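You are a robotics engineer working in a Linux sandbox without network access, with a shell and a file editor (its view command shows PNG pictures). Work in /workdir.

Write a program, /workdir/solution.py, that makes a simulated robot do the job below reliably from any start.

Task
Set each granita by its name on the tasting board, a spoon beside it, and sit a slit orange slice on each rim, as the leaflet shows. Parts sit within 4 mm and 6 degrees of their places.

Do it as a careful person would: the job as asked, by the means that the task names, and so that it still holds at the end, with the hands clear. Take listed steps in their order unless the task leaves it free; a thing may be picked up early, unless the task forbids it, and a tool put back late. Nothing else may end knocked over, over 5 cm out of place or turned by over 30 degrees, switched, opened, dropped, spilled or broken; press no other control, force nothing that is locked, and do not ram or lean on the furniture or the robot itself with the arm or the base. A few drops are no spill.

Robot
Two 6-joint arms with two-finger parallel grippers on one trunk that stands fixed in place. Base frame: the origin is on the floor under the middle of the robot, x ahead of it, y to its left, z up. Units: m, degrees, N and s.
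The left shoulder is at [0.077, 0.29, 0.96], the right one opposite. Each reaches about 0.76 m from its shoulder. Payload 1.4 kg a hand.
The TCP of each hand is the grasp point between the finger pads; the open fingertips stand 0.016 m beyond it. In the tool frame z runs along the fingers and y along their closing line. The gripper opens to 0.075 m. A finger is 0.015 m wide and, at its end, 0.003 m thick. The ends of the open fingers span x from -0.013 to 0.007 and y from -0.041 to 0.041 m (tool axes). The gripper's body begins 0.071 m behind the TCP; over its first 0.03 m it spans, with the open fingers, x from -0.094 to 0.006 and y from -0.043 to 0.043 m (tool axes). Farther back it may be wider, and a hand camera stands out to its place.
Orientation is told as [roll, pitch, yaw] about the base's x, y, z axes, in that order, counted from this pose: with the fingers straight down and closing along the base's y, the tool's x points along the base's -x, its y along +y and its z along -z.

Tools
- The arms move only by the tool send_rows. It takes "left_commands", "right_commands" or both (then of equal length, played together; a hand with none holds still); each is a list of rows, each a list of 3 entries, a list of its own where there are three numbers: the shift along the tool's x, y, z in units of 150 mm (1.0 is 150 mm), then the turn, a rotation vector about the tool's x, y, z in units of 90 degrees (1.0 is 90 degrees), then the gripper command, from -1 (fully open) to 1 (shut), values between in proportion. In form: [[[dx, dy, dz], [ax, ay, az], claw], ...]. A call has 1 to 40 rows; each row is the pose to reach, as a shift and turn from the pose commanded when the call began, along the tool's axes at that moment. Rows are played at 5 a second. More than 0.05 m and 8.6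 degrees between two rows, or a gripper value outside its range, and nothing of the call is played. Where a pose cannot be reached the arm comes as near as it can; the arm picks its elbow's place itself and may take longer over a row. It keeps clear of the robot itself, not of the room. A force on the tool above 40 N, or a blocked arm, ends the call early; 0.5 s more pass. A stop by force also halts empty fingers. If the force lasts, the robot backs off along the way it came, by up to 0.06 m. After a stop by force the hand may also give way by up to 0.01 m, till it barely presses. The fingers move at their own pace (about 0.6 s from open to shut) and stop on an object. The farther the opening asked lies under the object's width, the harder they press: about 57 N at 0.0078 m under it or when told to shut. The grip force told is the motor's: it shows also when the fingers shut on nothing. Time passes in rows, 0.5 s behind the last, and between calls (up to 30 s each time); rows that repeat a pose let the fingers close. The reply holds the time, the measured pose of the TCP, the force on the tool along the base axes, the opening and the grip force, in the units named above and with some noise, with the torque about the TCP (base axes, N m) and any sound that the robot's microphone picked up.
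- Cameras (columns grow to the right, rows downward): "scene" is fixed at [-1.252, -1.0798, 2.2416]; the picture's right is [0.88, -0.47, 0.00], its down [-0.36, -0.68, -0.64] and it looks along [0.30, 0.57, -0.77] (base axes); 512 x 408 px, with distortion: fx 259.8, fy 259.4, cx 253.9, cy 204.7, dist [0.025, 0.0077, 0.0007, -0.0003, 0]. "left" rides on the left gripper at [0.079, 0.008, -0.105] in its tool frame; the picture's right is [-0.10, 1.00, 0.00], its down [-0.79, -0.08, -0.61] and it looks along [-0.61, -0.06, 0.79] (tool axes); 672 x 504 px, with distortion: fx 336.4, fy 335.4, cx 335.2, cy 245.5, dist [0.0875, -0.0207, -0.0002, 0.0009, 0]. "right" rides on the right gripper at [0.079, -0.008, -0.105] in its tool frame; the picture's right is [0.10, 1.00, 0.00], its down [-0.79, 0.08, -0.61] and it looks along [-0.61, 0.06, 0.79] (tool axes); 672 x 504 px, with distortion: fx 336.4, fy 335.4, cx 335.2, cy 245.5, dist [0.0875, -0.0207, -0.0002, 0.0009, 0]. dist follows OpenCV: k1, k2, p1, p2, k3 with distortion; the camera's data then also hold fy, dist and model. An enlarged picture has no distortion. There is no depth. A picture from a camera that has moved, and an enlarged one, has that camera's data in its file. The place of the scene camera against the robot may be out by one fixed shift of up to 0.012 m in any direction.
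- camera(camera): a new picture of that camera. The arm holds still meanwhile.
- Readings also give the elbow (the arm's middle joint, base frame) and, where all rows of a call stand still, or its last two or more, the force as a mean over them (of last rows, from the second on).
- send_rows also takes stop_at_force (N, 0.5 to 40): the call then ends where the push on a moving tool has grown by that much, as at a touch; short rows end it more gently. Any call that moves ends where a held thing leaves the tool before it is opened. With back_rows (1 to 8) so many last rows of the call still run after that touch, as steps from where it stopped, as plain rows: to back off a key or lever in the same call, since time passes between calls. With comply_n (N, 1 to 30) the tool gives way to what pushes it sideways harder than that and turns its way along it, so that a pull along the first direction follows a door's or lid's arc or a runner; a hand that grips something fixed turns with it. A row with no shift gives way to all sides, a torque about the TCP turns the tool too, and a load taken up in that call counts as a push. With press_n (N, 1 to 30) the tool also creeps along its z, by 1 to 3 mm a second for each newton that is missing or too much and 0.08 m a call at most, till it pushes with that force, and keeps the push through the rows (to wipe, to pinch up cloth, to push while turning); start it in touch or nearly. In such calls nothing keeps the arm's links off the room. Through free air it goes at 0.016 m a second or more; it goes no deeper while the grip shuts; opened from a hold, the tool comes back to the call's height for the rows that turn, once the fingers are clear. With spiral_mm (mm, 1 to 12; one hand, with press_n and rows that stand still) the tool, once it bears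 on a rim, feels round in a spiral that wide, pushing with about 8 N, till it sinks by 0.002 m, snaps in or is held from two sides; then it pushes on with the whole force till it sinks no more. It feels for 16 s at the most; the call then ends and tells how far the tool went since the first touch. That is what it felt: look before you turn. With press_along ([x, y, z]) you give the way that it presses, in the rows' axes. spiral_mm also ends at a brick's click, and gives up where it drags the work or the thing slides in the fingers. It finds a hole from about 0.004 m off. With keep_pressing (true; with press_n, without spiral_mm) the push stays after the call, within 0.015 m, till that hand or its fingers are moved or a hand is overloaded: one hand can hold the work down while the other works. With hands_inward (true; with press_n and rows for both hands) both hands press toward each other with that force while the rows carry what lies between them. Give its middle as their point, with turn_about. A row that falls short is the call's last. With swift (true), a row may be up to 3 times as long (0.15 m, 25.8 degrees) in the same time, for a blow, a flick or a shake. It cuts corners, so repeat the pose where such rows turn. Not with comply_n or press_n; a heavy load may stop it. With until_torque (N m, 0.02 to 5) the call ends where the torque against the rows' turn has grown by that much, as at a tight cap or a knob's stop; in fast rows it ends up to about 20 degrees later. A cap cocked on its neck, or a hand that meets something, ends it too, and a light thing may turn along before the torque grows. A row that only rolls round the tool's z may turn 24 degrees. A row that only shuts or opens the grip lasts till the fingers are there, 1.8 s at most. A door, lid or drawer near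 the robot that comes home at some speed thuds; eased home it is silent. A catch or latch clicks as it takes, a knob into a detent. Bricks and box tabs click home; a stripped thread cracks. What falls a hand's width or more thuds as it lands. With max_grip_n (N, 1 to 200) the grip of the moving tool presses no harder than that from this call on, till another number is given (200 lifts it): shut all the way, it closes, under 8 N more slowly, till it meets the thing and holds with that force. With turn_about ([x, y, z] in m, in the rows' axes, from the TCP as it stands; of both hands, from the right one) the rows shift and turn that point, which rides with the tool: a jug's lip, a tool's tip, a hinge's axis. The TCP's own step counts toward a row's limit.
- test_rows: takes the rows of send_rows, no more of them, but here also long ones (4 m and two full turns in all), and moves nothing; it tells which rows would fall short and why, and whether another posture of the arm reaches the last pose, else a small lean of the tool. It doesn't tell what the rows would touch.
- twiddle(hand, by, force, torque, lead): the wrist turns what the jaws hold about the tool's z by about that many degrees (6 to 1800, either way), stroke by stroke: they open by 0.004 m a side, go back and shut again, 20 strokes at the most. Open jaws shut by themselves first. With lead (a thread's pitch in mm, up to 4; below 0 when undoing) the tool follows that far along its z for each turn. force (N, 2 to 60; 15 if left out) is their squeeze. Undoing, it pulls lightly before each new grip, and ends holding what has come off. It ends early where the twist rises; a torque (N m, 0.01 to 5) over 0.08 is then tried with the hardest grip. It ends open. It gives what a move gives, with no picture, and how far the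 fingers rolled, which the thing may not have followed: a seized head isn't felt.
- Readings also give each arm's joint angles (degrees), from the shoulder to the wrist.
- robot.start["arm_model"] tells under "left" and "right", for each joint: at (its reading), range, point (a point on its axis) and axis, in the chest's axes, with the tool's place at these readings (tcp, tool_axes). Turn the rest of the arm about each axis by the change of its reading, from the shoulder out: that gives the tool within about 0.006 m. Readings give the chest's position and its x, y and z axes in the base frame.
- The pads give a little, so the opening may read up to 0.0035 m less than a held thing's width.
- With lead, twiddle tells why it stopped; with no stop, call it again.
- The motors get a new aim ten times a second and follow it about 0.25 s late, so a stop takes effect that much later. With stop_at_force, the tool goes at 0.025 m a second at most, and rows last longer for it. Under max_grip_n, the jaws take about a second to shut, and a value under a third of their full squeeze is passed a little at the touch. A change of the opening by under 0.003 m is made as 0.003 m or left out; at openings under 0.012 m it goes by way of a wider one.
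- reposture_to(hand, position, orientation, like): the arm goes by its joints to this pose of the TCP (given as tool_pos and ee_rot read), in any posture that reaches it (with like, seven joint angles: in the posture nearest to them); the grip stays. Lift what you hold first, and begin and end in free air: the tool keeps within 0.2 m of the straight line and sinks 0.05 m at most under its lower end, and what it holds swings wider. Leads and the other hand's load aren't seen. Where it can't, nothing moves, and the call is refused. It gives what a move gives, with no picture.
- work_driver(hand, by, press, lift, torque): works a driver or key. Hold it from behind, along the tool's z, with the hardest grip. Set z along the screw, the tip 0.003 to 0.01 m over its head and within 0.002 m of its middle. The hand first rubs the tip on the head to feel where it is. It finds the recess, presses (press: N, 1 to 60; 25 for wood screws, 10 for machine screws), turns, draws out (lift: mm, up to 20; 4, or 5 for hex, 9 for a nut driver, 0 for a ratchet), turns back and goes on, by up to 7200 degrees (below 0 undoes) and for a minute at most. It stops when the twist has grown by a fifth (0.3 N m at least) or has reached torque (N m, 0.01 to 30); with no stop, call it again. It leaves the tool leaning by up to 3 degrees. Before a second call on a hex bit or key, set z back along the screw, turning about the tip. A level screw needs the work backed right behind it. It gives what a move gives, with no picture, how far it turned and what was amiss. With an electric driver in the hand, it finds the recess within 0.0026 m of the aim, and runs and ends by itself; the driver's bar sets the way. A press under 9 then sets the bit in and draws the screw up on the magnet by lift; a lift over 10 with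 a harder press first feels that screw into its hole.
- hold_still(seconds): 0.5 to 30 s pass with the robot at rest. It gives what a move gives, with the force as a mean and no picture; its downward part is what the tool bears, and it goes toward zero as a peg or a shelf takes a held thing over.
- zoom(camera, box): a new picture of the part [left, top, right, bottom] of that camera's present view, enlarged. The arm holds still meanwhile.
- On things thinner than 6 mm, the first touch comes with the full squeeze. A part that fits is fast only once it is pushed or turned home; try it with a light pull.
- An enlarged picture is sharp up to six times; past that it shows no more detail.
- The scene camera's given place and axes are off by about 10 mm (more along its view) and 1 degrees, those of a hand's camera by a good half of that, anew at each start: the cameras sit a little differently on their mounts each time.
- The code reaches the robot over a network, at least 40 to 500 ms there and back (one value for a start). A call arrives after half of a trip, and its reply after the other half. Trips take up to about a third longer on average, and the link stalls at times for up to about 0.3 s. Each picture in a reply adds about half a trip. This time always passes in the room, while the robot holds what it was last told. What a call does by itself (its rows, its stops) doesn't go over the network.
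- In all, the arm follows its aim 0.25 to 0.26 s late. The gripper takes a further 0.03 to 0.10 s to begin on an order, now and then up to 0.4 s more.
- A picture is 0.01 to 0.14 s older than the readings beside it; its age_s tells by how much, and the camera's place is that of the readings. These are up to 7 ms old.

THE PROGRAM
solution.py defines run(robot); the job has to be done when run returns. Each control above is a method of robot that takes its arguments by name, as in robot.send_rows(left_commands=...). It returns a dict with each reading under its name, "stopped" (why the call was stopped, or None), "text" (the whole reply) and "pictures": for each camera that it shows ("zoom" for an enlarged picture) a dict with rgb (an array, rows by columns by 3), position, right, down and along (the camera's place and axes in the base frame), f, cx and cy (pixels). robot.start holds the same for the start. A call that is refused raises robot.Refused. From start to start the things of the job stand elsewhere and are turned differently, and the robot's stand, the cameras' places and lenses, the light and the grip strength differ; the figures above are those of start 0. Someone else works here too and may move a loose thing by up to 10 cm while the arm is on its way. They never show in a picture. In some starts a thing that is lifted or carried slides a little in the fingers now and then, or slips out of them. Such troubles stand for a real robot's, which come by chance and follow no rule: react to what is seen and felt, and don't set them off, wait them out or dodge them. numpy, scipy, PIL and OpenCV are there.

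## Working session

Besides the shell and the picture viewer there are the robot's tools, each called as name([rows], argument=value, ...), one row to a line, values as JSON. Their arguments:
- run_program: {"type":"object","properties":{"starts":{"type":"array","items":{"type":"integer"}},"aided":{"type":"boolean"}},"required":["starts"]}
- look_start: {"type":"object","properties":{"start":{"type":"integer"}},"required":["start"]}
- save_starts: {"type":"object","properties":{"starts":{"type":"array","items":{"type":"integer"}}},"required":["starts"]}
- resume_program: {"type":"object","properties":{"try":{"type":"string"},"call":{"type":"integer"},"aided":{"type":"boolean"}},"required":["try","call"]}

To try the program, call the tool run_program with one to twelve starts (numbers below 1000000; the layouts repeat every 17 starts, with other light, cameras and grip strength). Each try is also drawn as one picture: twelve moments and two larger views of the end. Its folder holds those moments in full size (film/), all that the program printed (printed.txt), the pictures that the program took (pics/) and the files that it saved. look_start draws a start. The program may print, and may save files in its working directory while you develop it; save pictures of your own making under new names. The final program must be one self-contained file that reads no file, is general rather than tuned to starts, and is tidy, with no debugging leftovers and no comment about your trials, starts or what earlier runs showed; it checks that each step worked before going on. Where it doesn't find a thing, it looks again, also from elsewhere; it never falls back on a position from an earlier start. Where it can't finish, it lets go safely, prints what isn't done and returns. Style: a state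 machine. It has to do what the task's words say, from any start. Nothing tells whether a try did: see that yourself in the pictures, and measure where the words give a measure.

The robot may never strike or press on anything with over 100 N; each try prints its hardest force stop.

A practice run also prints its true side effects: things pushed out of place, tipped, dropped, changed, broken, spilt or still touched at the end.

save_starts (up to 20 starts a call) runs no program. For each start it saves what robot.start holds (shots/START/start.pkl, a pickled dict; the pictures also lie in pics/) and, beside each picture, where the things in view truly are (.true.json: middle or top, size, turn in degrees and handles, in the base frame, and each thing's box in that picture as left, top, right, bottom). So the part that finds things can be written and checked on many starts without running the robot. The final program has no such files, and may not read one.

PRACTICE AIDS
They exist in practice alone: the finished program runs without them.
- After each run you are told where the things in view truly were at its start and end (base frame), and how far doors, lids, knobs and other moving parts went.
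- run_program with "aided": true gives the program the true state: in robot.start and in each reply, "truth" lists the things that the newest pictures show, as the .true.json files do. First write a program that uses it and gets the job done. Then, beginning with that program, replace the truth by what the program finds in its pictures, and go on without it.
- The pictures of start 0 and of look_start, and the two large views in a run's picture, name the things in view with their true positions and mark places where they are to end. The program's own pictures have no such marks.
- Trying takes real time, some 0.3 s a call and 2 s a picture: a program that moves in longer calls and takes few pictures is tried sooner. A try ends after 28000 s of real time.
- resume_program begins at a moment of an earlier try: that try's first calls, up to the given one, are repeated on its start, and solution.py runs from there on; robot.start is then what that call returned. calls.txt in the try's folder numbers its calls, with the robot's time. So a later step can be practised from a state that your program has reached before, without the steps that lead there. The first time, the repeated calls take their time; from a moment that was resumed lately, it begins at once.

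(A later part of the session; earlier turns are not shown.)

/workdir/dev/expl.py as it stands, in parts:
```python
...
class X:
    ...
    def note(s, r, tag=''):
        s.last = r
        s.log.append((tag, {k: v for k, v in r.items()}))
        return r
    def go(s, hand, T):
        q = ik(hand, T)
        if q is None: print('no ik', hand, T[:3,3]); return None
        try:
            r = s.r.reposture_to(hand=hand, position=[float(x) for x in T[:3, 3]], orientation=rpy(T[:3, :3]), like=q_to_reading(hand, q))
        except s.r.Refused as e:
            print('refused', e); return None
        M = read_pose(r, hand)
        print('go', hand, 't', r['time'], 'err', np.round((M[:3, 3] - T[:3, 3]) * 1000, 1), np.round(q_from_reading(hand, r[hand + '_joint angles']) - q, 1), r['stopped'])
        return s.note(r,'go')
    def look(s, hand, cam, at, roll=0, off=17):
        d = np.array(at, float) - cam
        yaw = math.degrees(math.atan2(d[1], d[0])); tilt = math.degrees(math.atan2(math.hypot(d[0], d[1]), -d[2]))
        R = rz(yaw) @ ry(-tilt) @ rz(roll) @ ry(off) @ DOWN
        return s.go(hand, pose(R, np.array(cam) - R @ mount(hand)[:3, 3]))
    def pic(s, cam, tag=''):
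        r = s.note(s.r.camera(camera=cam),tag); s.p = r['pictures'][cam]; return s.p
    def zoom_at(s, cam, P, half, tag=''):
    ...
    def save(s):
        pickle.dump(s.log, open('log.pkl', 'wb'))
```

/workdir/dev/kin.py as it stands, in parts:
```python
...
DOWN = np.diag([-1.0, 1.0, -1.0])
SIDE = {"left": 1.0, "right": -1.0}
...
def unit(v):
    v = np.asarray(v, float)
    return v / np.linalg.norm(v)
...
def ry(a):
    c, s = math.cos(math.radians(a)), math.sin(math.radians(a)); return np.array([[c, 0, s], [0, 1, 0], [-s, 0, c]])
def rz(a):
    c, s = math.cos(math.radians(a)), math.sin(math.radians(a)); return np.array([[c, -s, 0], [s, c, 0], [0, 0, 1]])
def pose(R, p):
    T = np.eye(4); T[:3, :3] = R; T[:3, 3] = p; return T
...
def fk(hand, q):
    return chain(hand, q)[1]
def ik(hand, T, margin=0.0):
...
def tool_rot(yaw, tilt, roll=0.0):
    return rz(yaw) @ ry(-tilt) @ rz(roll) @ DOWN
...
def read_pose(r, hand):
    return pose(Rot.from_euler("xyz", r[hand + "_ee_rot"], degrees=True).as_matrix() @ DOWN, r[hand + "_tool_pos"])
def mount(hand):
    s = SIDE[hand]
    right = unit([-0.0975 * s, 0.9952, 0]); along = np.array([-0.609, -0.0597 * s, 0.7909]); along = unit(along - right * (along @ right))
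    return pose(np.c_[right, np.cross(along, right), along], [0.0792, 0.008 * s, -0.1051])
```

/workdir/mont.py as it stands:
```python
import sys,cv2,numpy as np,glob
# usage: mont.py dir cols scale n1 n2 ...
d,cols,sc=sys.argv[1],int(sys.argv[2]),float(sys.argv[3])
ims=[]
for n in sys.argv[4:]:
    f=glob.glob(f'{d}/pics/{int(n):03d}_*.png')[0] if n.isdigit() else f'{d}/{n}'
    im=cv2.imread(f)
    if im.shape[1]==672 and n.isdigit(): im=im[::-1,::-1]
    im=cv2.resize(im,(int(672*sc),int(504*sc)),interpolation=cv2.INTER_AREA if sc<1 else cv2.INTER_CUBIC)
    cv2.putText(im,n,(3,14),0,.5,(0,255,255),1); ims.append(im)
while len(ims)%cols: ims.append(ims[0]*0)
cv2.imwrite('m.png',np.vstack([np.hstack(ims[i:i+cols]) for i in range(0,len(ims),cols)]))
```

View /workdir/m.png

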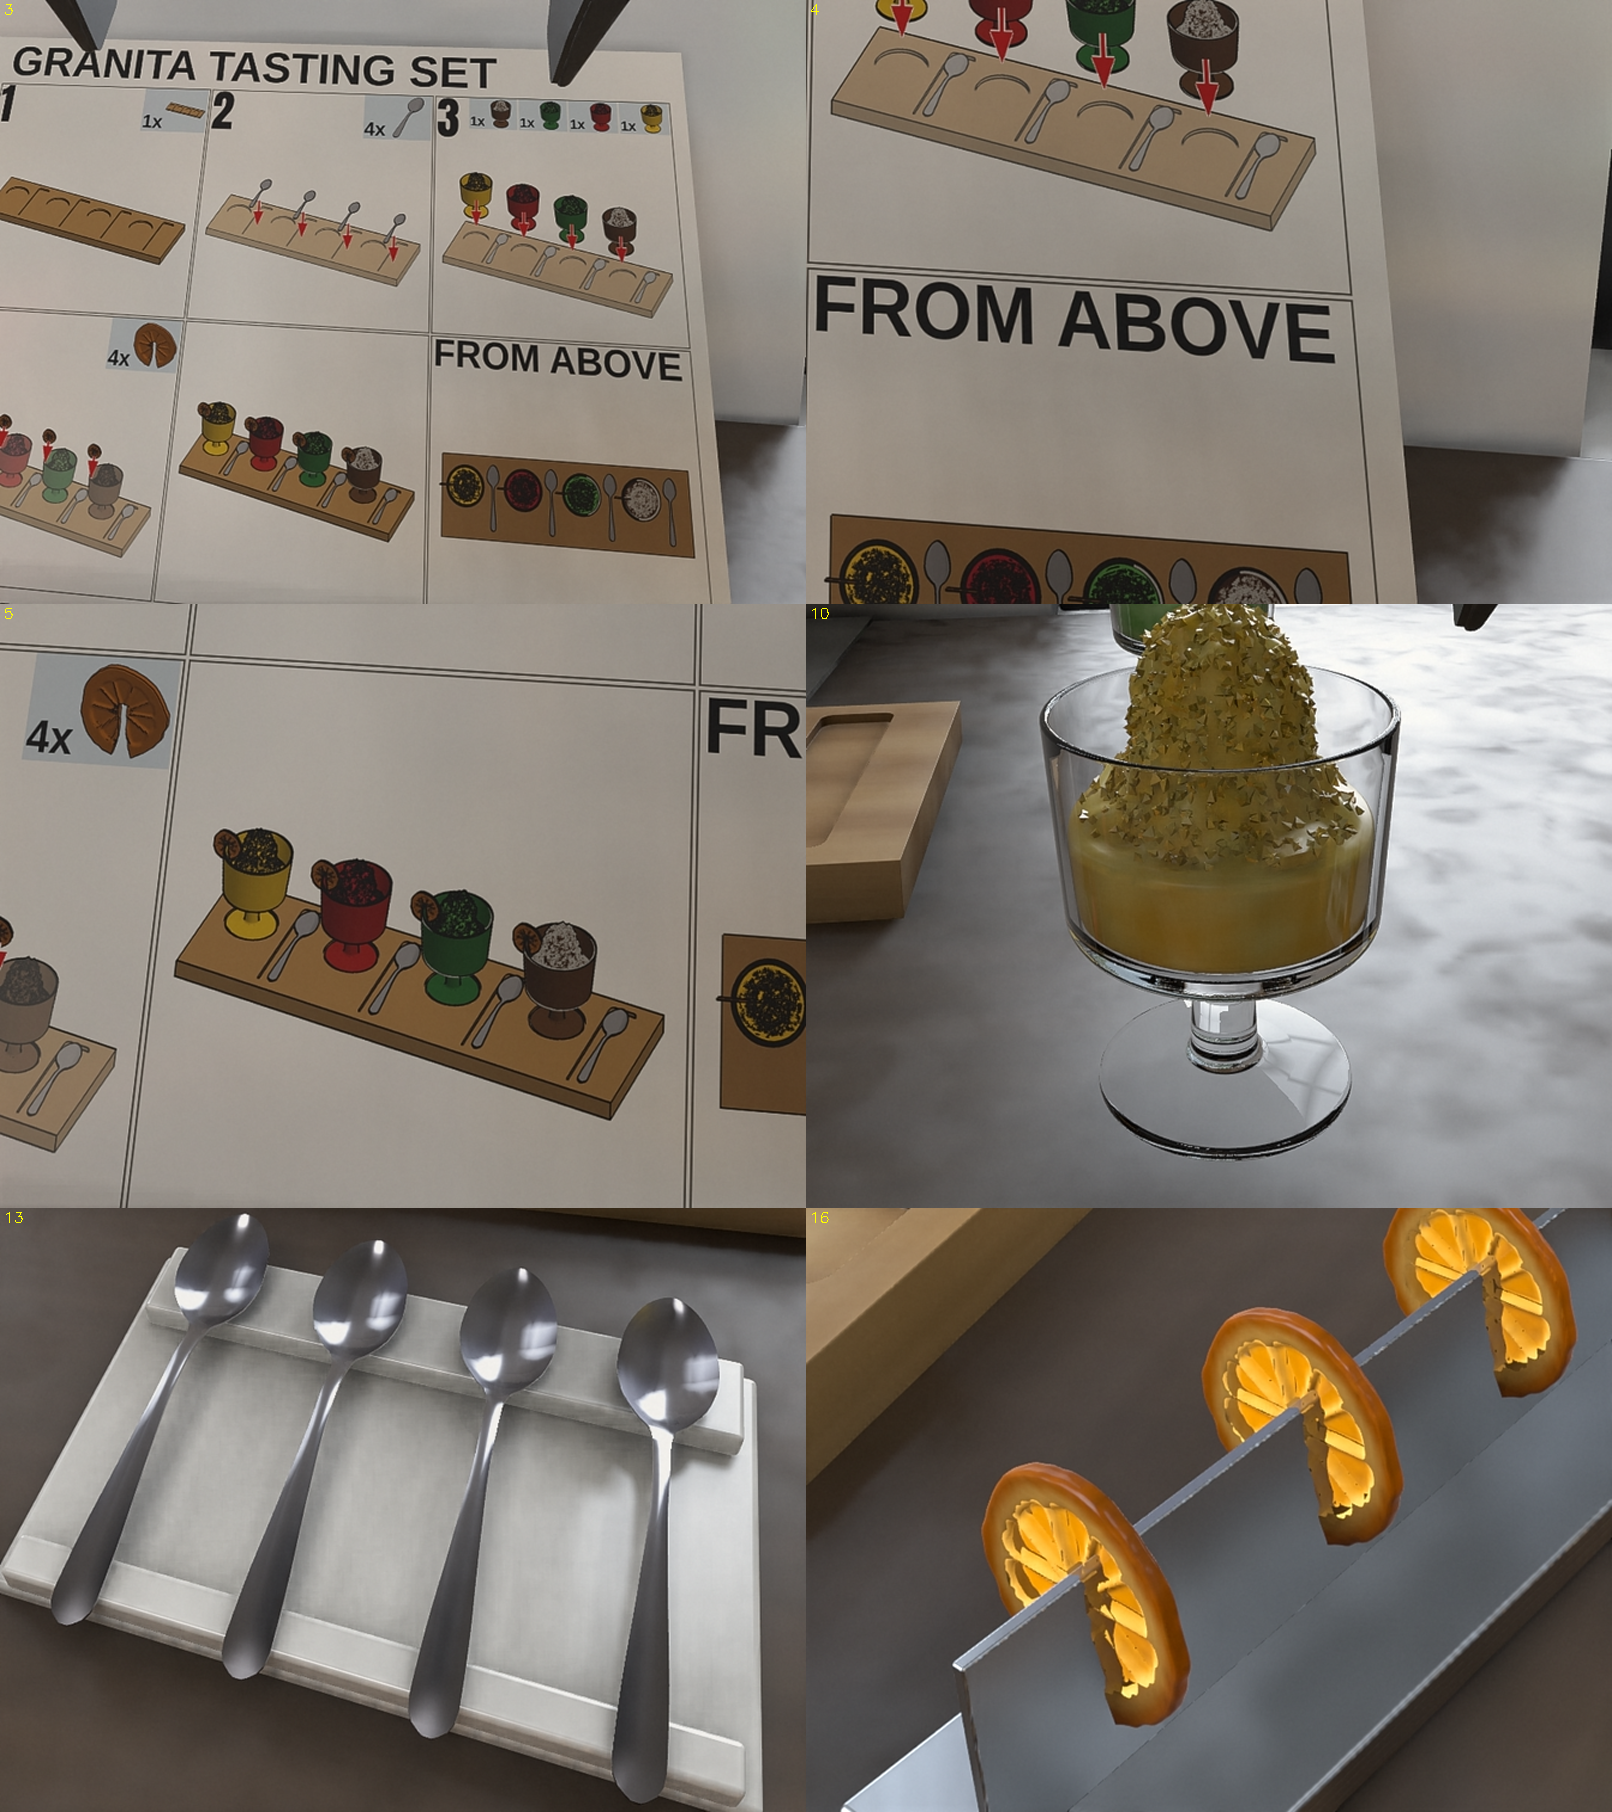

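```bash
cd /workdir; cat > dev/e2.py <<'E'
def rows_to(robot, hand, Tc, Tn, claw, n=1, hold=0, **kw):
    D = np.linalg.inv(Tc) @ Tn
    rv = Rot.from_matrix(D[:3,:3]).as_rotvec(degrees=True)
    rows = [[list(map(float, D[:3,3]*k/n/0.15)), list(map(float, rv*k/n/90)), claw] for k in list(range(1,n+1))+[n]*hold]
    return robot.send_rows(**{hand+'_commands': rows}, **kw)
def run(robot):
    np.set_printoptions(precision=2,suppress=True,linewidth=160)
    x = X(robot)
    x.go('right', pose(tool_rot(0, 45), [0.5, -0.25, 0.95]))
    x.look('left', [0.40, 0.12, 1.03], [0.42, -0.25, 1.0], roll=0) or x.look('left', [0.30, 0.12, 1.06], [0.42, -0.25, 1.0], roll=0)
    x.pic('left'); x.zoom_at('left', [0.42, -0.25, 1.0], 0.14); x.zoom_at('left', [0.49, -0.25, 0.96], 0.06)
    x.go('left', pose(tool_rot(0, 20), [0.35, 0.3, 1.0]))
    x.look('right', [0.45, -0.15, 1.14], [0.637, -0.107, 0.768])
    x.pic('right'); x.zoom_at('right', [0.637, -0.23, 0.768], 0.14); x.zoom_at('right', [0.637, 0.01, 0.768], 0.14)
    x.look('right', [0.24, -0.42, 0.83], [0.484, -0.437, 0.80], off=20)
    x.pic('right'); x.zoom_at('right', [0.484, -0.437, 0.805], 0.09)
    x.go('right', pose(tool_rot(0, 45), [0.35, -0.35, 1.0]))
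    # joint response
    T0 = pose(tool_rot(15, 45), [0.62, -0.15, 0.90]); q0 = ik('right', T0)
    r = x.go('right', T0); Tc = T0; data=[]
    def meas(r): return ik('right', read_pose(r,'right'))
    for k in range(3):
        r = robot.hold_still(seconds=2); print('hold', r['time'], meas(r)-q0)
    for a in [0,.25,.5,.75,1,1.25,1.5,1.55,1.6,1.65,1.7,1.7,1.5,1.25,1,.75,.5,.25,0,-.25,-.5,-.75,-1,-1.05,-1.1,-1.15,-1.15,1.5,-1.5,1.5]:
        qc = q0 + a*np.array([1,1.5,-1.5,4,3,3]); Tn = fk('right', qc)
        r = rows_to(robot,'right',Tc,Tn,-1,n=1 if np.abs(Tn-Tc).max()<.05 else 4); Tc = Tn
        print(a, r['time'], meas(r)-q0, meas(r)-qc, r['right_contact_force'], r['right_torque'], r['stopped'])
        x.note(r, qc)
    x.save()
E
cat dev/kin.py dev/expl.py dev/e2.py > solution.py; sed -i "s/print('zoom', tag, box.*/pass/" solution.py dev/expl.py
```

```text
(no output)
```

run_program(starts=[0], aided=true)

```text
start 0: the program ran to its end; ended at 48 s after 47 calls; force stops 0; side effects: none; picture: runs/004_start0/film.png
truly, at the start (base frame, m): tasting board middle [0.637, -0.107, 0.759], turned -90.0 degrees; tasting spoon middle [0.468, -0.172, 0.768], turned 174.0 degrees; passion fruit granita middle [0.484, -0.437, 0.803], turned -123.0 degrees; slit orange slice middle [0.486, 0.105, 0.781], turned 74.0 degrees; tasting spoon middle [0.464, -0.212, 0.768], turned 174.0 degrees; raspberry granita middle [0.629, 0.365, 0.803], turned 86.0 degrees; slit orange slice middle [0.477, 0.07, 0.781], turned 74.0 degrees; tasting spoon middle [0.46, -0.251, 0.768], turned 174.0 degrees; mint granita middle [0.725, -0.45, 0.803], turned -148.0 degrees; slit orange slice middle [0.467, 0.036, 0.781], turned 74.0 degrees; tasting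 spoon middle [0.456, -0.291, 0.768], turned 174.0 degrees; coffee granita middle [0.602, 0.201, 0.803], turned -167.0 degrees; slit orange slice middle [0.457, 0.001, 0.781], turned 74.0 degrees; garnish rail middle [0.472, 0.054, 0.767], turned -106.0 degrees; spoon rest middle [0.462, -0.231, 0.757], turned -96.0 degrees; orange slice middle [0.47, -0.732, 0.767], turned -90.0 degrees
truly, at the end (base frame, m): tasting board middle [0.637, -0.107, 0.759], turned -90.0 degrees; passion fruit granita middle [0.484, -0.437, 0.803], turned -123.0 degrees; raspberry granita middle [0.629, 0.365, 0.803], turned 86.0 degrees; mint granita middle [0.725, -0.45, 0.803], turned -148.0 degrees; coffee granita middle [0.602, 0.201, 0.803], turned -167.0 degrees; spoon rest middle [0.462, -0.231, 0.757], turned -96.0 degrees; leaflet middle [0.846, -0.06, 0.883], turned -90.0 degrees; garnish rail middle [0.472, 0.054, 0.767], turned -106.0 degrees; label feeder middle [0.557, 0.575, 0.787], turned -90.0 degrees
 [-0.41 -1.85  1.59 -1.47 -1.12 -0.72] [-9.2, -3.1, -0.7] [-0.01, -0.09, -0.15] None
1.7 29.6 [ 1.3   0.77 -1.11  5.5   3.96  4.37] [-0.4  -1.78  1.44 -1.3  -1.14 -0.73] [-8.2, -2.3, -0.4] [0.0, -0.1, -0.08] None
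1.5 30.5 [ 1.28  0.73 -1.09  5.42  3.98  4.38] [-0.22 -1.52  1.16 -0.58 -0.52 -0.12] [-9.5, -2.8, -0.1] [0.01, -0.08, -0.04] None
1.25 31.4 [ 1.25  0.71 -1.1   5.44  3.73  4.33] [ 0.   -1.17  0.77  0.44 -0.02  0.58] [-3.8, -1.2, 1.4] [-0.01, 0.02, 0.05] None
1 32.3 [ 1.04  0.66 -1.1   4.98  3.69  3.85] [ 0.04 -0.84  0.4   0.98  0.69  0.85] [0.4, 0.1, 0.7] [-0.04, 0.13, 0.07] None
0.75 33.2 [ 0.97  0.73 -1.24  4.32  3.39  2.96] [ 0.22 -0.39 -0.12  1.32  1.14  0.71] [1.3, 0.3, 1.7] [0.03, 0.08, 0.09] None
0.5 34.1 [ 0.91  0.68 -1.18  3.46  2.7   2.44] [ 0.41 -0.07 -0.43  1.46  1.2   0.94] [2.0, 0.6, 0.6] [-0.04, 0.09, 0.13] None
0.25 35.0 [ 0.77  0.58 -1.07  2.42  1.89  1.48] [ 0.52  0.2  -0.69  1.42  1.14  0.73] [5.3, 1.6, 1.7] [0.01, 0.04, 0.12] None
0 35.9 [ 0.58  0.62 -1.08  1.57  1.27  0.8 ] [ 0.58  0.62 -1.08  1.57  1.27  0.8 ] [5.5, 2.1, 1.3] [-0.02, 0.1, 0.1] None
-0.25 36.8 [ 0.34  0.6  -0.51  0.5   0.47 -0.03] [ 0.59  0.98 -0.88  1.5   1.22  0.72] [6.5, 1.8, 0.9] [0.06, 0.09, 0.08] None
-0.5 37.7 [ 0.11  0.57 -0.09 -0.68 -0.32 -0.71] [ 0.61  1.32 -0.84  1.32  1.18  0.79] [7.6, 2.4, 0.2] [0.01, 0.07, 0.11] None
-0.75 38.6 [-0.16  0.55  0.31 -1.45 -1.06 -1.43] [ 0.59  1.67 -0.81  1.55  1.19  0.82] [8.4, 2.4, 1.2] [-0.01, 0.11, 0.12] None
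-1 39.5 [-0.48  0.52  0.47 -2.47 -1.91 -2.28] [ 0.52  2.02 -1.03  1.53  1.09  0.72] [8.8, 2.5, 0.1] [-0.01, 0.13, 0.11] None
-1.05 40.4 [-0.5   0.51  0.47 -2.54 -2.04 -2.41] [ 0.55  2.08 -1.11  1.66  1.11  0.74] [7.1, 3.0, 0.1] [0.02, 0.1, 0.09] None
-1.1 41.2 [-0.6   0.53  0.4  -2.5  -2.12 -2.48] [ 0.5   2.18 -1.25  1.9   1.18  0.82] [8.1, 2.1, -1.0] [0.02, 0.12, 0.1] None
-1.15 42.2 [-0.69  0.39  1.26 -3.72 -2.19 -2.6 ] [ 0.46  2.12 -0.46  0.88  1.26  0.85] [8.9, 3.5, -0.2] [-0.01, 0.12, 0.12] None
-1.15 43.1 [-0.69  0.37  1.36 -3.98 -2.42 -2.79] [ 0.46  2.09 -0.37  0.62  1.03  0.66] [7.8, 2.7, -1.1] [-0.01, 0.07, 0.07] None
1.5 44.5 [ 1.12  0.62 -0.89  4.26  3.08  3.31] [-0.38 -1.63  1.36 -1.74 -1.42 -1.19] [-9.4, -1.8, -1.3] [0.0, -0.14, -0.1] None
-1.5 46.0 [-1.22  0.12  1.12 -3.98 -2.89 -3.08] [ 0.28  2.37 -1.13  2.02  1.61  1.42] [10.5, 2.1, -0.6] [-0.02, 0.11, 0.12] None
1.5 47.5 [ 1.16  0.46 -1.44  4.57  3.07  3.25] [-0.34 -1.79  0.81 -1.43 -1.43 -1.25] [-8.8, -3.2, -0.8] [-0.04, -0.09, -0.13] None
```

```bash
cd /workdir; d=$(ls -d runs/* | tail -1); ls $d/pics | grep png; head -c 3300 $d/printed.txt
```

```text
000_left.png
000_right.png
000_scene.png
003_left.png
004_zoom.png
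005_zoom.png
007_right.png
008_zoom.png
010_zoom.png
012_right.png
013_zoom.png
go right t 1.3 err [-6.5  3.8  7.7] [ 0.2 -1.  -1.3  3.4  1.7  2.5] None
go left t 2.6 err [ -1.6   4.2 -19.5] [-0.6  1.6 -1.1  4.4  4.4  4.3] None
go left t 4.7 err [18.5 -9.   3.5] [ 0.1  1.1 -1.1 -3.2 -4.1 -2.8] None
no ik right [ 0.54 -0.12  1.05]
go right t 7.1 err [ -7.7   0.  -15. ] [ 0.2  1.1 -0.9  4.2 -2.4 -1.3] None
go right t 9.0 err [15.9 -1.  11.3] [-0.4 -0.5  0.8 -5.6  1.9  0.8] None
go right t 10.7 err [-16.6   2.9  -8.7] [ 0.3 -1.1  2.1  1.8  1.5  1.1] None
hold 13.4 [ 0.32 -0.93  1.16  1.18  1.01  0.85]
hold 16.1 [ 0.3  -0.93  1.15  1.09  1.03  0.87]
hold 18.8 [ 0.3  -0.96  1.22  0.95  1.03  0.87]
0 19.7 [ 0.3  -0.95  1.18  0.97  0.96  0.79] [ 0.3  -0.95  1.18  0.97  0.96  0.79] [-5.5, -1.9, -0.3] [-0.03, 0.08, 0.08] None
0.25 20.6 [ 0.41 -0.94  1.17  0.98  1.02  0.86] [ 0.16 -1.31  1.54 -0.02  0.27  0.11] [-6.9, -2.6, 0.2] [0.03, 0.06, 0.05] None
0.5 21.5 [ 0.51 -0.91  0.92  1.    1.2   0.93] [ 0.01 -1.66  1.67 -1.   -0.3  -0.57] [-8.7, -2.6, -0.9] [0.03, -0.08, -0.07] None
0.75 22.4 [ 0.57 -0.51  0.39  1.53  1.4   1.68] [-0.18 -1.63  1.52 -1.47 -0.85 -0.57] [-9.9, -3.1, -1.2] [0.03, -0.08, -0.06] None
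1 23.3 [ 0.66 -0.24 -0.02  2.59  1.76  2.24] [-0.34 -1.74  1.48 -1.41 -1.24 -0.76] [-9.2, -2.6, -0.7] [-0.03, -0.1, -0.08] None
1.25 24.2 [ 0.83  0.17 -0.41  3.7   2.4   3.05] [-0.42 -1.71  1.47 -1.3  -1.35 -0.7 ] [-8.8, -3.8, -0.7] [-0.03, -0.09, -0.11] None
1.5 25.1 [ 1.03  0.5  -0.91  4.83  3.34  3.77] [-0.47 -1.75  1.34 -1.17 -1.16 -0.73] [-8.0, -2.4, -0.3] [-0.01, -0.08, -0.11] None
1.55 26.0 [ 1.08  0.5  -0.81  4.83  3.49  3.97] [-0.47 -1.82  1.52 -1.37 -1.16 -0.68] [-8.5, -1.8, -2.0] [0.02, -0.12, -0.09] None
1.6 26.9 [ 1.26  0.71 -1.05  5.27  3.48  4.01] [-0.34 -1.69  1.35 -1.13 -1.32 -0.79] [-8.2, -3.2, -0.8] [-0.01, -0.11, -0.07] None
1.65 27.8 [ 1.23  0.67 -0.92  5.11  3.87  4.1 ] [-0.42 -1.8   1.55 -1.49 -1.08 -0.85] [-8.0, -1.9, -1.2] [0.01, -0.1, -0.1] None
1.7 28.7 [ 1.29  0.7  -0.96  5.33  3.98  4.38] [-0.41 -1.85  1.59 -1.47 -1.12 -0.72] [-9.2, -3.1, -0.7] [-0.01, -0.09, -0.15] None
1.7 29.6 [ 1.3   0.77 -1.11  5.5   3.96  4.37] [-0.4  -1.78  1.44 -1.3  -1.14 -0.73] [-8.2, -2.3, -0.4] [0.0, -0.1, -0.08] None
1.5 30.5 [ 1.28  0.73 -1.09  5.42  3.98  4.38] [-0.22 -1.52  1.16 -0.58 -0.52 -0.12] [-9.5, -2.8, -0.1] [0.01, -0.08, -0.04] None
1.25 31.4 [ 1.25  0.71 -1.1   5.44  3.73  4.33] [ 0.   -1.17  0.77  0.44 -0.02  0.58] [-3.8, -1.2, 1.4] [-0.01, 0.02, 0.05] None
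1 32.3 [ 1.04  0.66 -1.1   4.98  3.69  3.85] [ 0.04 -0.84  0.4   0.98  0.69  0.85] [0.4, 0.1, 0.7] [-0.04, 0.13, 0.07] None
0.75 33.2 [ 0.97  0.73 -1.24  4.32  3.39  2.96] [ 0.22 -0.39 -0.12  1.32  1.14  0.71] [1.3, 0.3, 1.7] [0.03, 0.08, 0.09] None
0.5 34.1 [ 0.91  0.68 -1.18  3.46  2.7   2.44] [ 0.41 -0.07 -0.43  1.46  1.2   0.94] [2.0, 0.6, 0.6] [-0.04, 0.09, 0.13] None
0.25 35.0 [ 0.77  0.58 -1.07  2.42  1.89  1.48] [ 0.52  0.2  -0.69  1.42  1.14  0.73] [5.3, 1.6, 1.7] [0.01, 0.04, 0.12] None
0 35.9 [ 0.58  0.62 -1.08  1.57  1.27  0.8 ] [ 0.58  0.62 -1.08  1.57  1.27  0.8 ] [5.5, 2.1, 1.3] [-0.02, 0.1, 0.1] None
-0.25 36.8 [ 0.34  0.6  -0.51  0.5   0.47 -0.03] [ 0.59  0.98 -0.88  1.5   1.22  0.72] [6.5, 1.8, 0.9] [0.06, 0.09, 0.08] None
-0.5 37.7 [ 0.11  0.57 -0.09 -0.68 -0.32 -0.71] [ 0.61  1.32 -0.84  1.32  1.18  0.79] [7.6, 2.4, 0.2] [0.01, 0.
```

```bash
cd /workdir; python3 mont.py runs/004_start0 2 1.1 3 4 5 13
```

```text
(no output)
```

View /workdir/m.png

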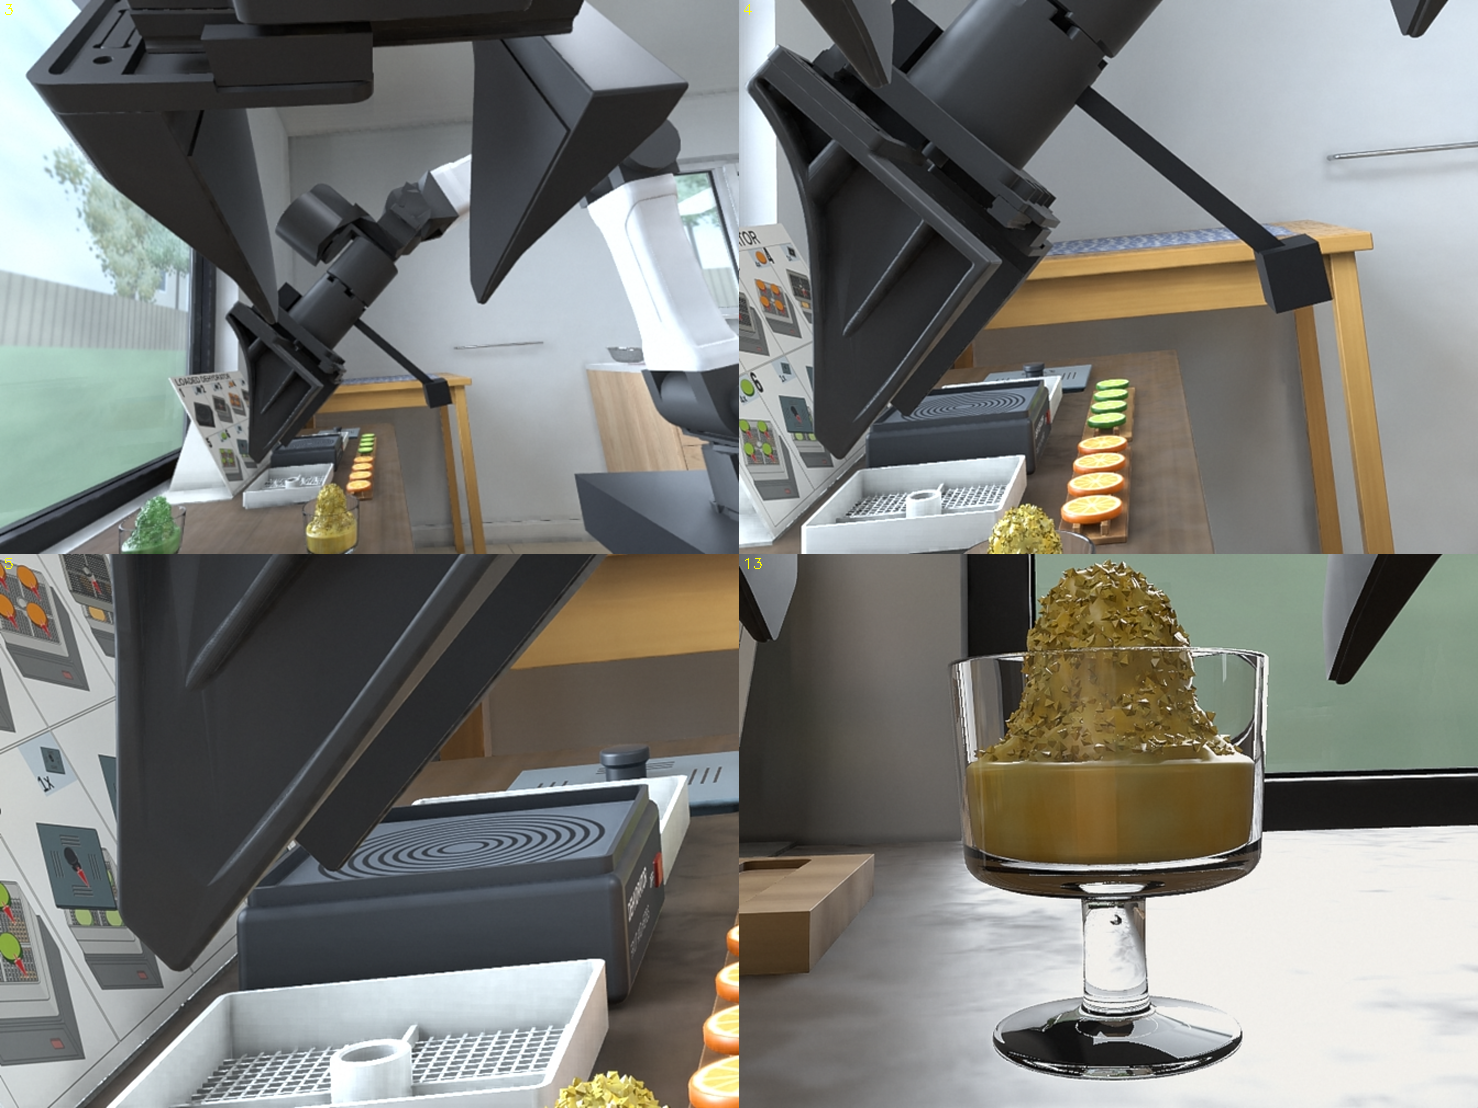

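```bash
cd /workdir; cat > dev/tools.py <<'E'
import json,glob,pickle,sys
exec(open('/workdir/dev/kin.py').read())
np.set_printoptions(precision=4,suppress=True,linewidth=170)
def load(d,n):
    f=glob.glob(f'/workdir/runs/{d}*/pics/{n:03d}_*.png')[0]
    p=json.load(open(f[:-3]+'json')); p['rgb']=cv2.imread(f)[:,:,::-1].copy(); return p
def camT(p):
    U,_,V=np.linalg.svd(np.c_[p['right'],p['down'],p['along']]); return pose(U@V,p['position'])
def proj(p,P,T=None):
    T=camT(p) if T is None else T
    c=(np.asarray(P,float)-T[:3,3])@T[:3,:3]; x,y=c[...,0]/c[...,2],c[...,1]/c[...,2]
    if 'dist' in p:
        k1,k2,p1,p2,k3=p['dist']; r2=x*x+y*y; k=1+k1*r2+k2*r2*r2
        x,y=x*k+2*p1*x*y+p2*(r2+2*x*x),y*k+p1*(r2+2*y*y)+2*p2*x*y
    return np.stack([p['cx']+p['f']*x,p['cy']+p.get('fy',p['f'])*y],-1)
def rect(p,o,u,v,ur,vr,res,T=None,grid=10,gain=1):
    a=np.arange(ur[0],ur[1],res);b=np.arange(vr[1],vr[0],-res)
    P=np.array(o)+(a[None,:,None]*np.array(u)+b[:,None,None]*np.array(v))/1000
    m=proj(p,P,T).astype(np.float32)
    im=cv2.remap(p['rgb'][:,:,::-1].copy(),m[...,0],m[...,1],cv2.INTER_CUBIC)
    im=np.clip(im*float(gain),0,255).astype(np.uint8)
    if grid:
        ov=im.copy()
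        for g in range(int(np.ceil(ur[0]/grid))*grid,int(ur[1]),grid):
            x=int(round((g-ur[0])/res));cv2.line(ov,(x,0),(x,9999),(255,255,0));cv2.putText(im,str(g),(x+2,12),0,.4,(0,255,255));cv2.putText(ov,str(g),(x+2,12),0,.4,(0,255,255))
        for g in range(int(np.ceil(vr[0]/grid))*grid,int(vr[1]),grid):
            y=int(round((vr[1]-g)/res));cv2.line(ov,(0,y),(9999,y),(255,255,0));cv2.putText(im,str(g),(2,y-2),0,.4,(0,255,255));cv2.putText(ov,str(g),(2,y-2),0,.4,(0,255,255))
        im=cv2.addWeighted(im,.7,ov,.3,0)
    return im
def show(*ims,name='m.png',vert=False):
    ax=1 if vert else 0
    H=max(i.shape[ax] for i in ims)
    ims=[np.pad(i,((0,0),(0,H-i.shape[1]),(0,0)) if vert else ((0,H-i.shape[0]),(0,0),(0,0))) for i in ims]
    cv2.imwrite('/workdir/'+name,np.vstack(ims) if vert else np.hstack(ims))
E
cat > t.py <<'E'
exec(open('dev/tools.py').read())
p=load('004',13);c=np.array([.484,-.437,.75]);d=c-p['position'];print(d);u=unit([d[1],-d[0],0])
a=rect(p,c,u,[0,0,1],(-60,60),(-25,125),.16)
L=pickle.load(open('runs/004_start0/log.pkl','rb'))
r=[r for t,r in L if 'zoom' in r['pictures']][0]; T=read_pose(r,'right')
b=rect(r['pictures']['zoom'],T[:3,3]+T[:3,1]*.0375,T[:3,0],-T[:3,2],(-110,100),(-40,170),.23,gain=2)
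show(a,b)
print(r['truth'][0])
E
python3 t.py
```

```text
[ 0.2446 -0.0184 -0.0777]Traceback (most recent call last):
  File "/workdir/t.py", line 5, in <module>
    r=[r for t,r in L if 'zoom' in r['pictures']][0]; T=read_pose(r,'right')
                                                        ~~~~~~~~~^^^^^^^^^^^
  File "<string>", line 63, in read_pose
KeyError: 'right_ee_rot'
```

View /workdir/m.png

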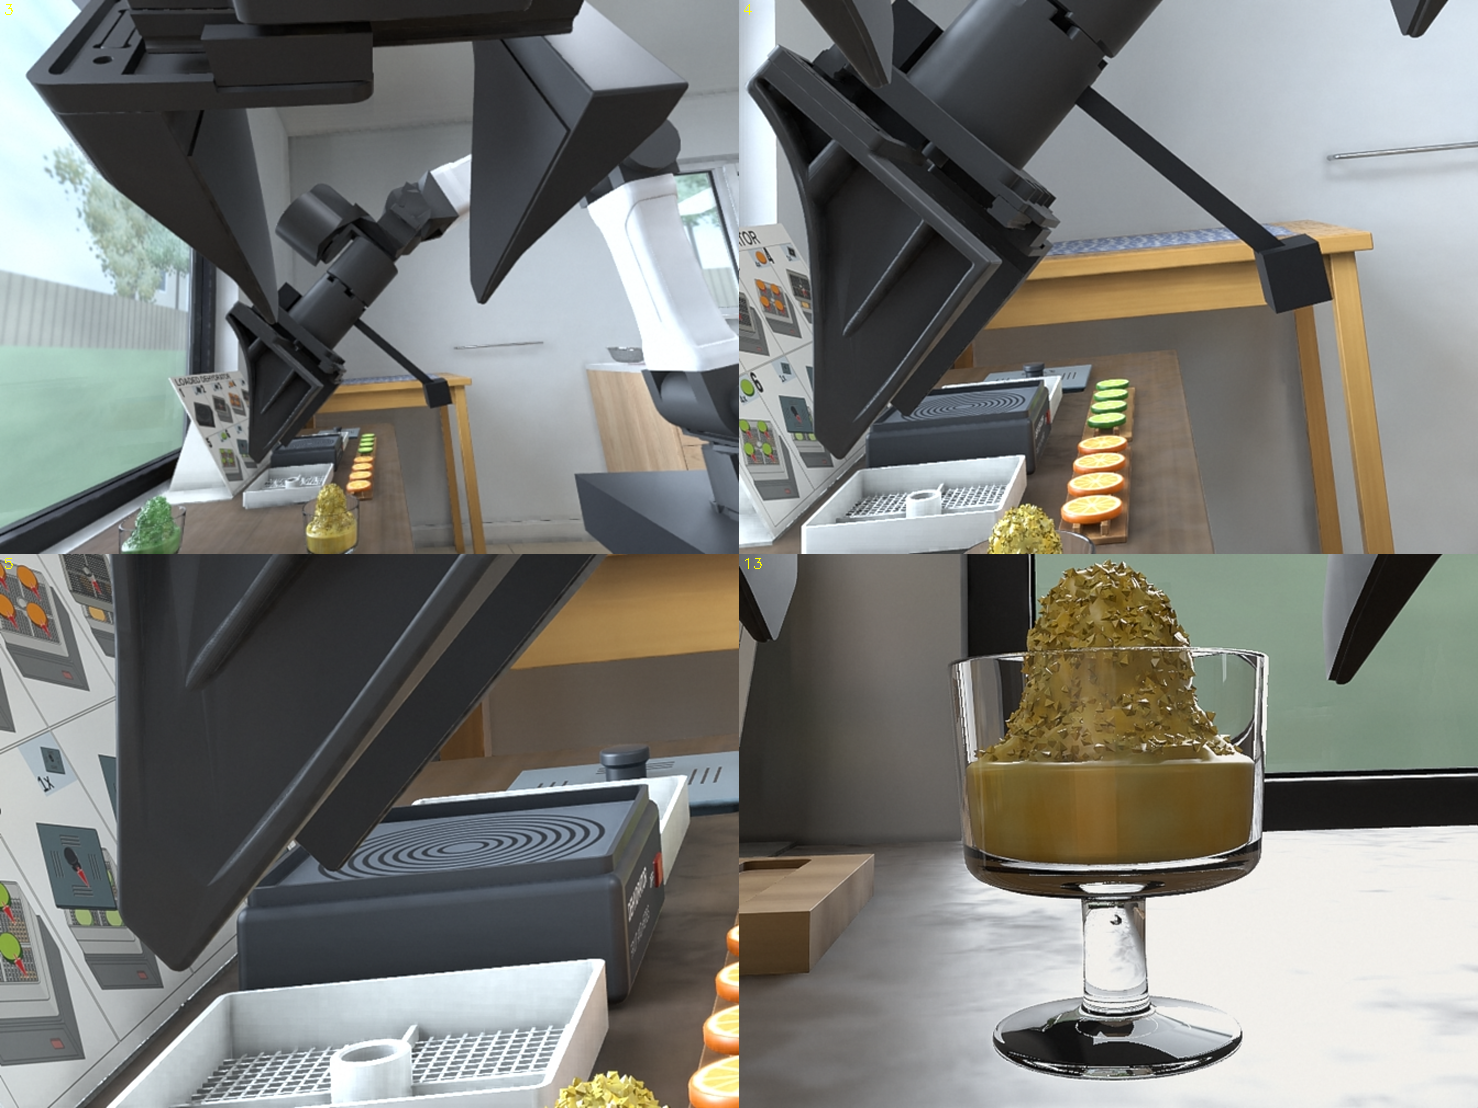

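```bash
cd /workdir; sed -i "s/T=read_pose(r,'right')/T=read_pose(L[1][1],'right'); print(r.keys())/" t.py; python3 t.py
```

```text
[ 0.2446 -0.0184 -0.0777]
dict_keys(['stopped', 'text', '2.57 times; it has an f, cx and cy of its own', 'truth', 'pictures'])
{'name': 'tasting board', 'centre': [0.637, -0.107, 0.759], 'size': [0.49, 0.15, 0.018], 'yaw': -90.0, 'tilt': 0, 'foot_top_z': [0.75, 0.768]}
```

View /workdir/m.png

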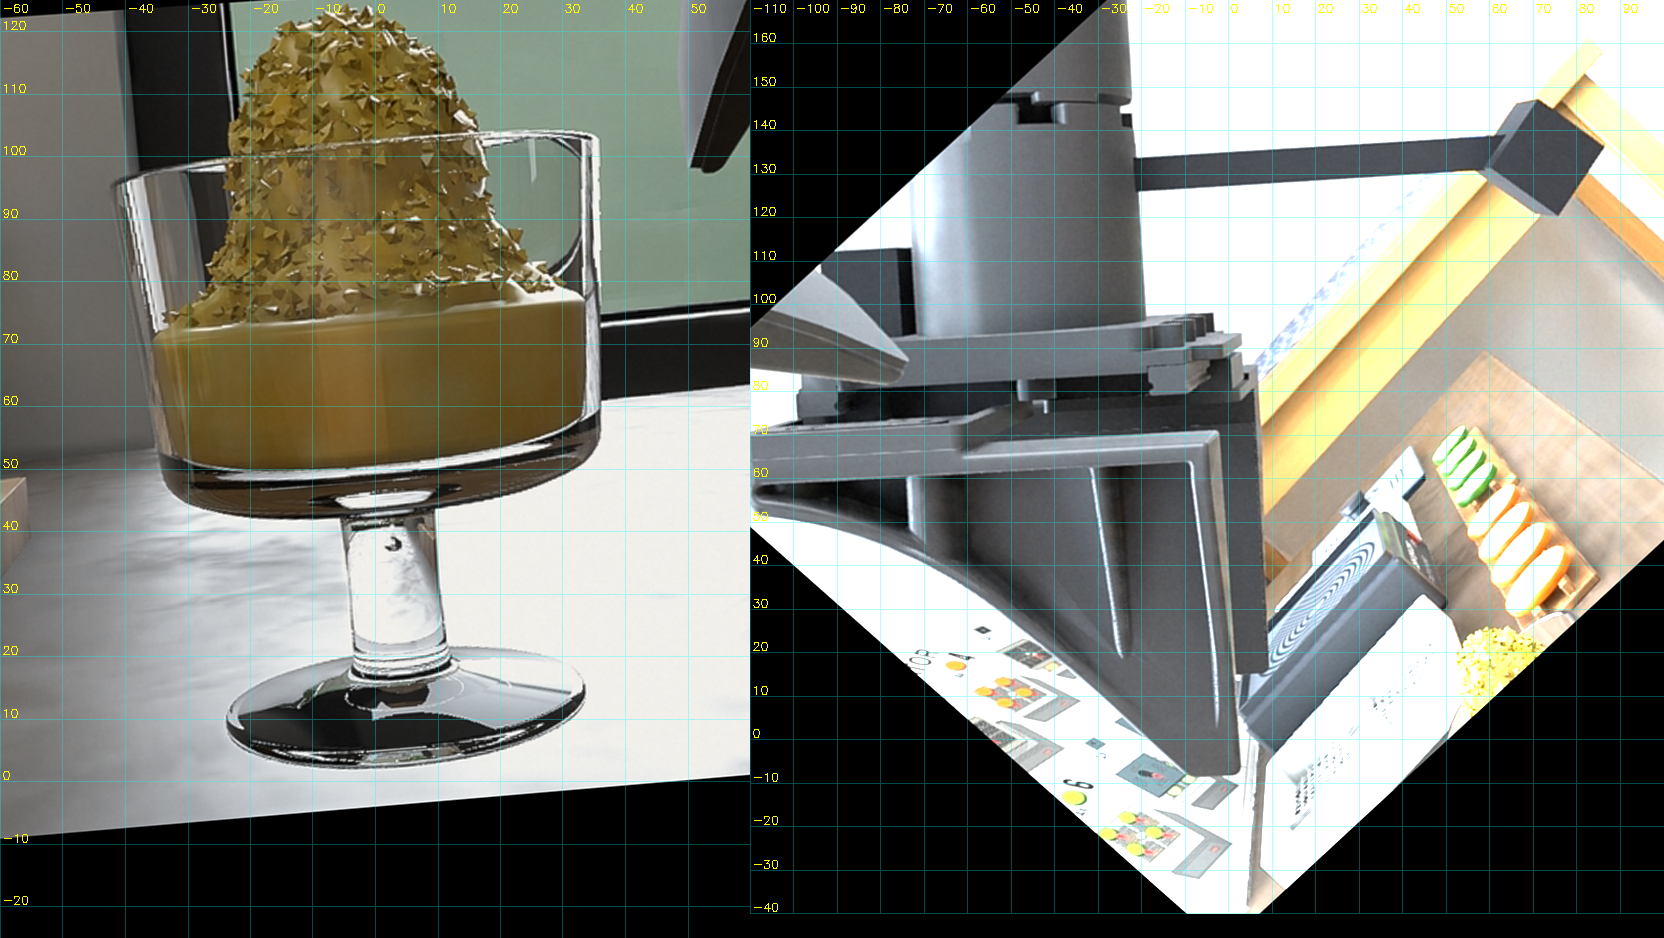

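```bash
cd /workdir
cat > dev/e3.py <<'E'
def views(hand, c):
    rng = np.random.default_rng(1 if hand=='left' else 2); out=[]; s=SIDE[hand]
    while len(out)<16:
        k=len(out)
        at = np.array([c[0], c[1]+s*rng.uniform(-.05,.18), .768])
        el = [rng.uniform(60,85), rng.uniform(35,60), rng.uniform(20,35), rng.uniform(40,70)][k//4]
        az = rng.uniform(-70,70) if k//4 in (0,3) else rng.uniform(-30,30); dist = rng.uniform(.26,.42)
        roll = rng.uniform(-110,110) if k//4 in (0,3) else rng.uniform(-20,20)
        R = rz(az) @ ry(el-90) @ rz(roll) @ ry(17) @ DOWN
        cam = at - dist*rz(az)@ry(el)@[1,0,0]
        T = pose(R, cam - R @ mount(hand)[:3, 3]); q=ik(hand,T,4)
        if q is None or T[2,3]<.9 or cam[2]<.89 or q[2]<30: continue
        out.append((T,at))
    return out
def run(robot):
    np.set_printoptions(precision=2,suppress=True,linewidth=160)
    x = X(robot); c=[t for t in robot.start['truth'] if t['name']=='tasting board'][0]['centre']
    out=[]
    import io,contextlib
    with contextlib.redirect_stdout(io.StringIO()):
      for hand in SIDE: x.go(hand, fk(hand,[SIDE[hand]*20,0,85,80,0,0]))
      for hand in SIDE:
        V=[(fk(hand,[a,15,68,84,0,0]),None) for a in (SIDE[hand]*10,-SIDE[hand]*30)]+views(hand,c)
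        for i,(T,at) in enumerate(V):
            if not x.go(hand,T): continue
            r=robot.hold_still(seconds=0.5)
            p=x.pic(hand); out.append(dict(hand=hand,cmd=T,r=r,p=p))
            if i in (2,3) and abs(c[0]-.637)<.001:
                for y in (.18,.06):
                    x.zoom_at(hand,[c[0],c[1]+SIDE[hand]*y,.768],.13); out[-1].setdefault('z',[]).append(x.last['pictures'].get('zoom'))
        x.go(hand, fk(hand,[SIDE[hand]*20,0,85,80,0,0]))
    pickle.dump(out,open('log.pkl','wb'))
E
cat dev/kin.py dev/expl.py dev/e3.py > solution.py; python3 -c "
exec(open('solution.py').read())
for h in SIDE:
  for T,at in views(h,[.637,-.107])[::3]: print(T[:3,3].round(2),ik(h,T).round())
"
```

```text
[0.55 0.06 1.02] [ -32.   40.   49.   67.    5. -101.]
[ 0.53 -0.05  0.93] [-46.  59.  37.  59.  20. -76.]
[0.47 0.04 0.99] [-37.  34.  61.  60.  15.   4.]
[0.43 0.02 0.93] [-46.  22.  98.  24.  30.  16.]
[0.5  0.05 0.97] [-16.  24.  96.  19. -29.  81.]
[ 0.49 -0.08  0.95] [-45.  39.  68.  42.  25. 105.]
[ 0.55 -0.16  0.99] [ 11.  35.  59.  64.  -1. -83.]
[ 0.54 -0.22  0.98] [  1.  20.  89.  43.   8. -99.]
[ 0.55 -0.28  0.97] [-1. 50. 33. 80. 14. 17.]
[ 0.46 -0.32  0.92] [-12.   7. 120.  14.  27.   9.]
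[ 0.48 -0.13  0.97] [23. 21. 84. 42.  0. 14.]
[ 0.55 -0.17  1.01] [ 23.  50.  31.  84. -12.  70.]
```

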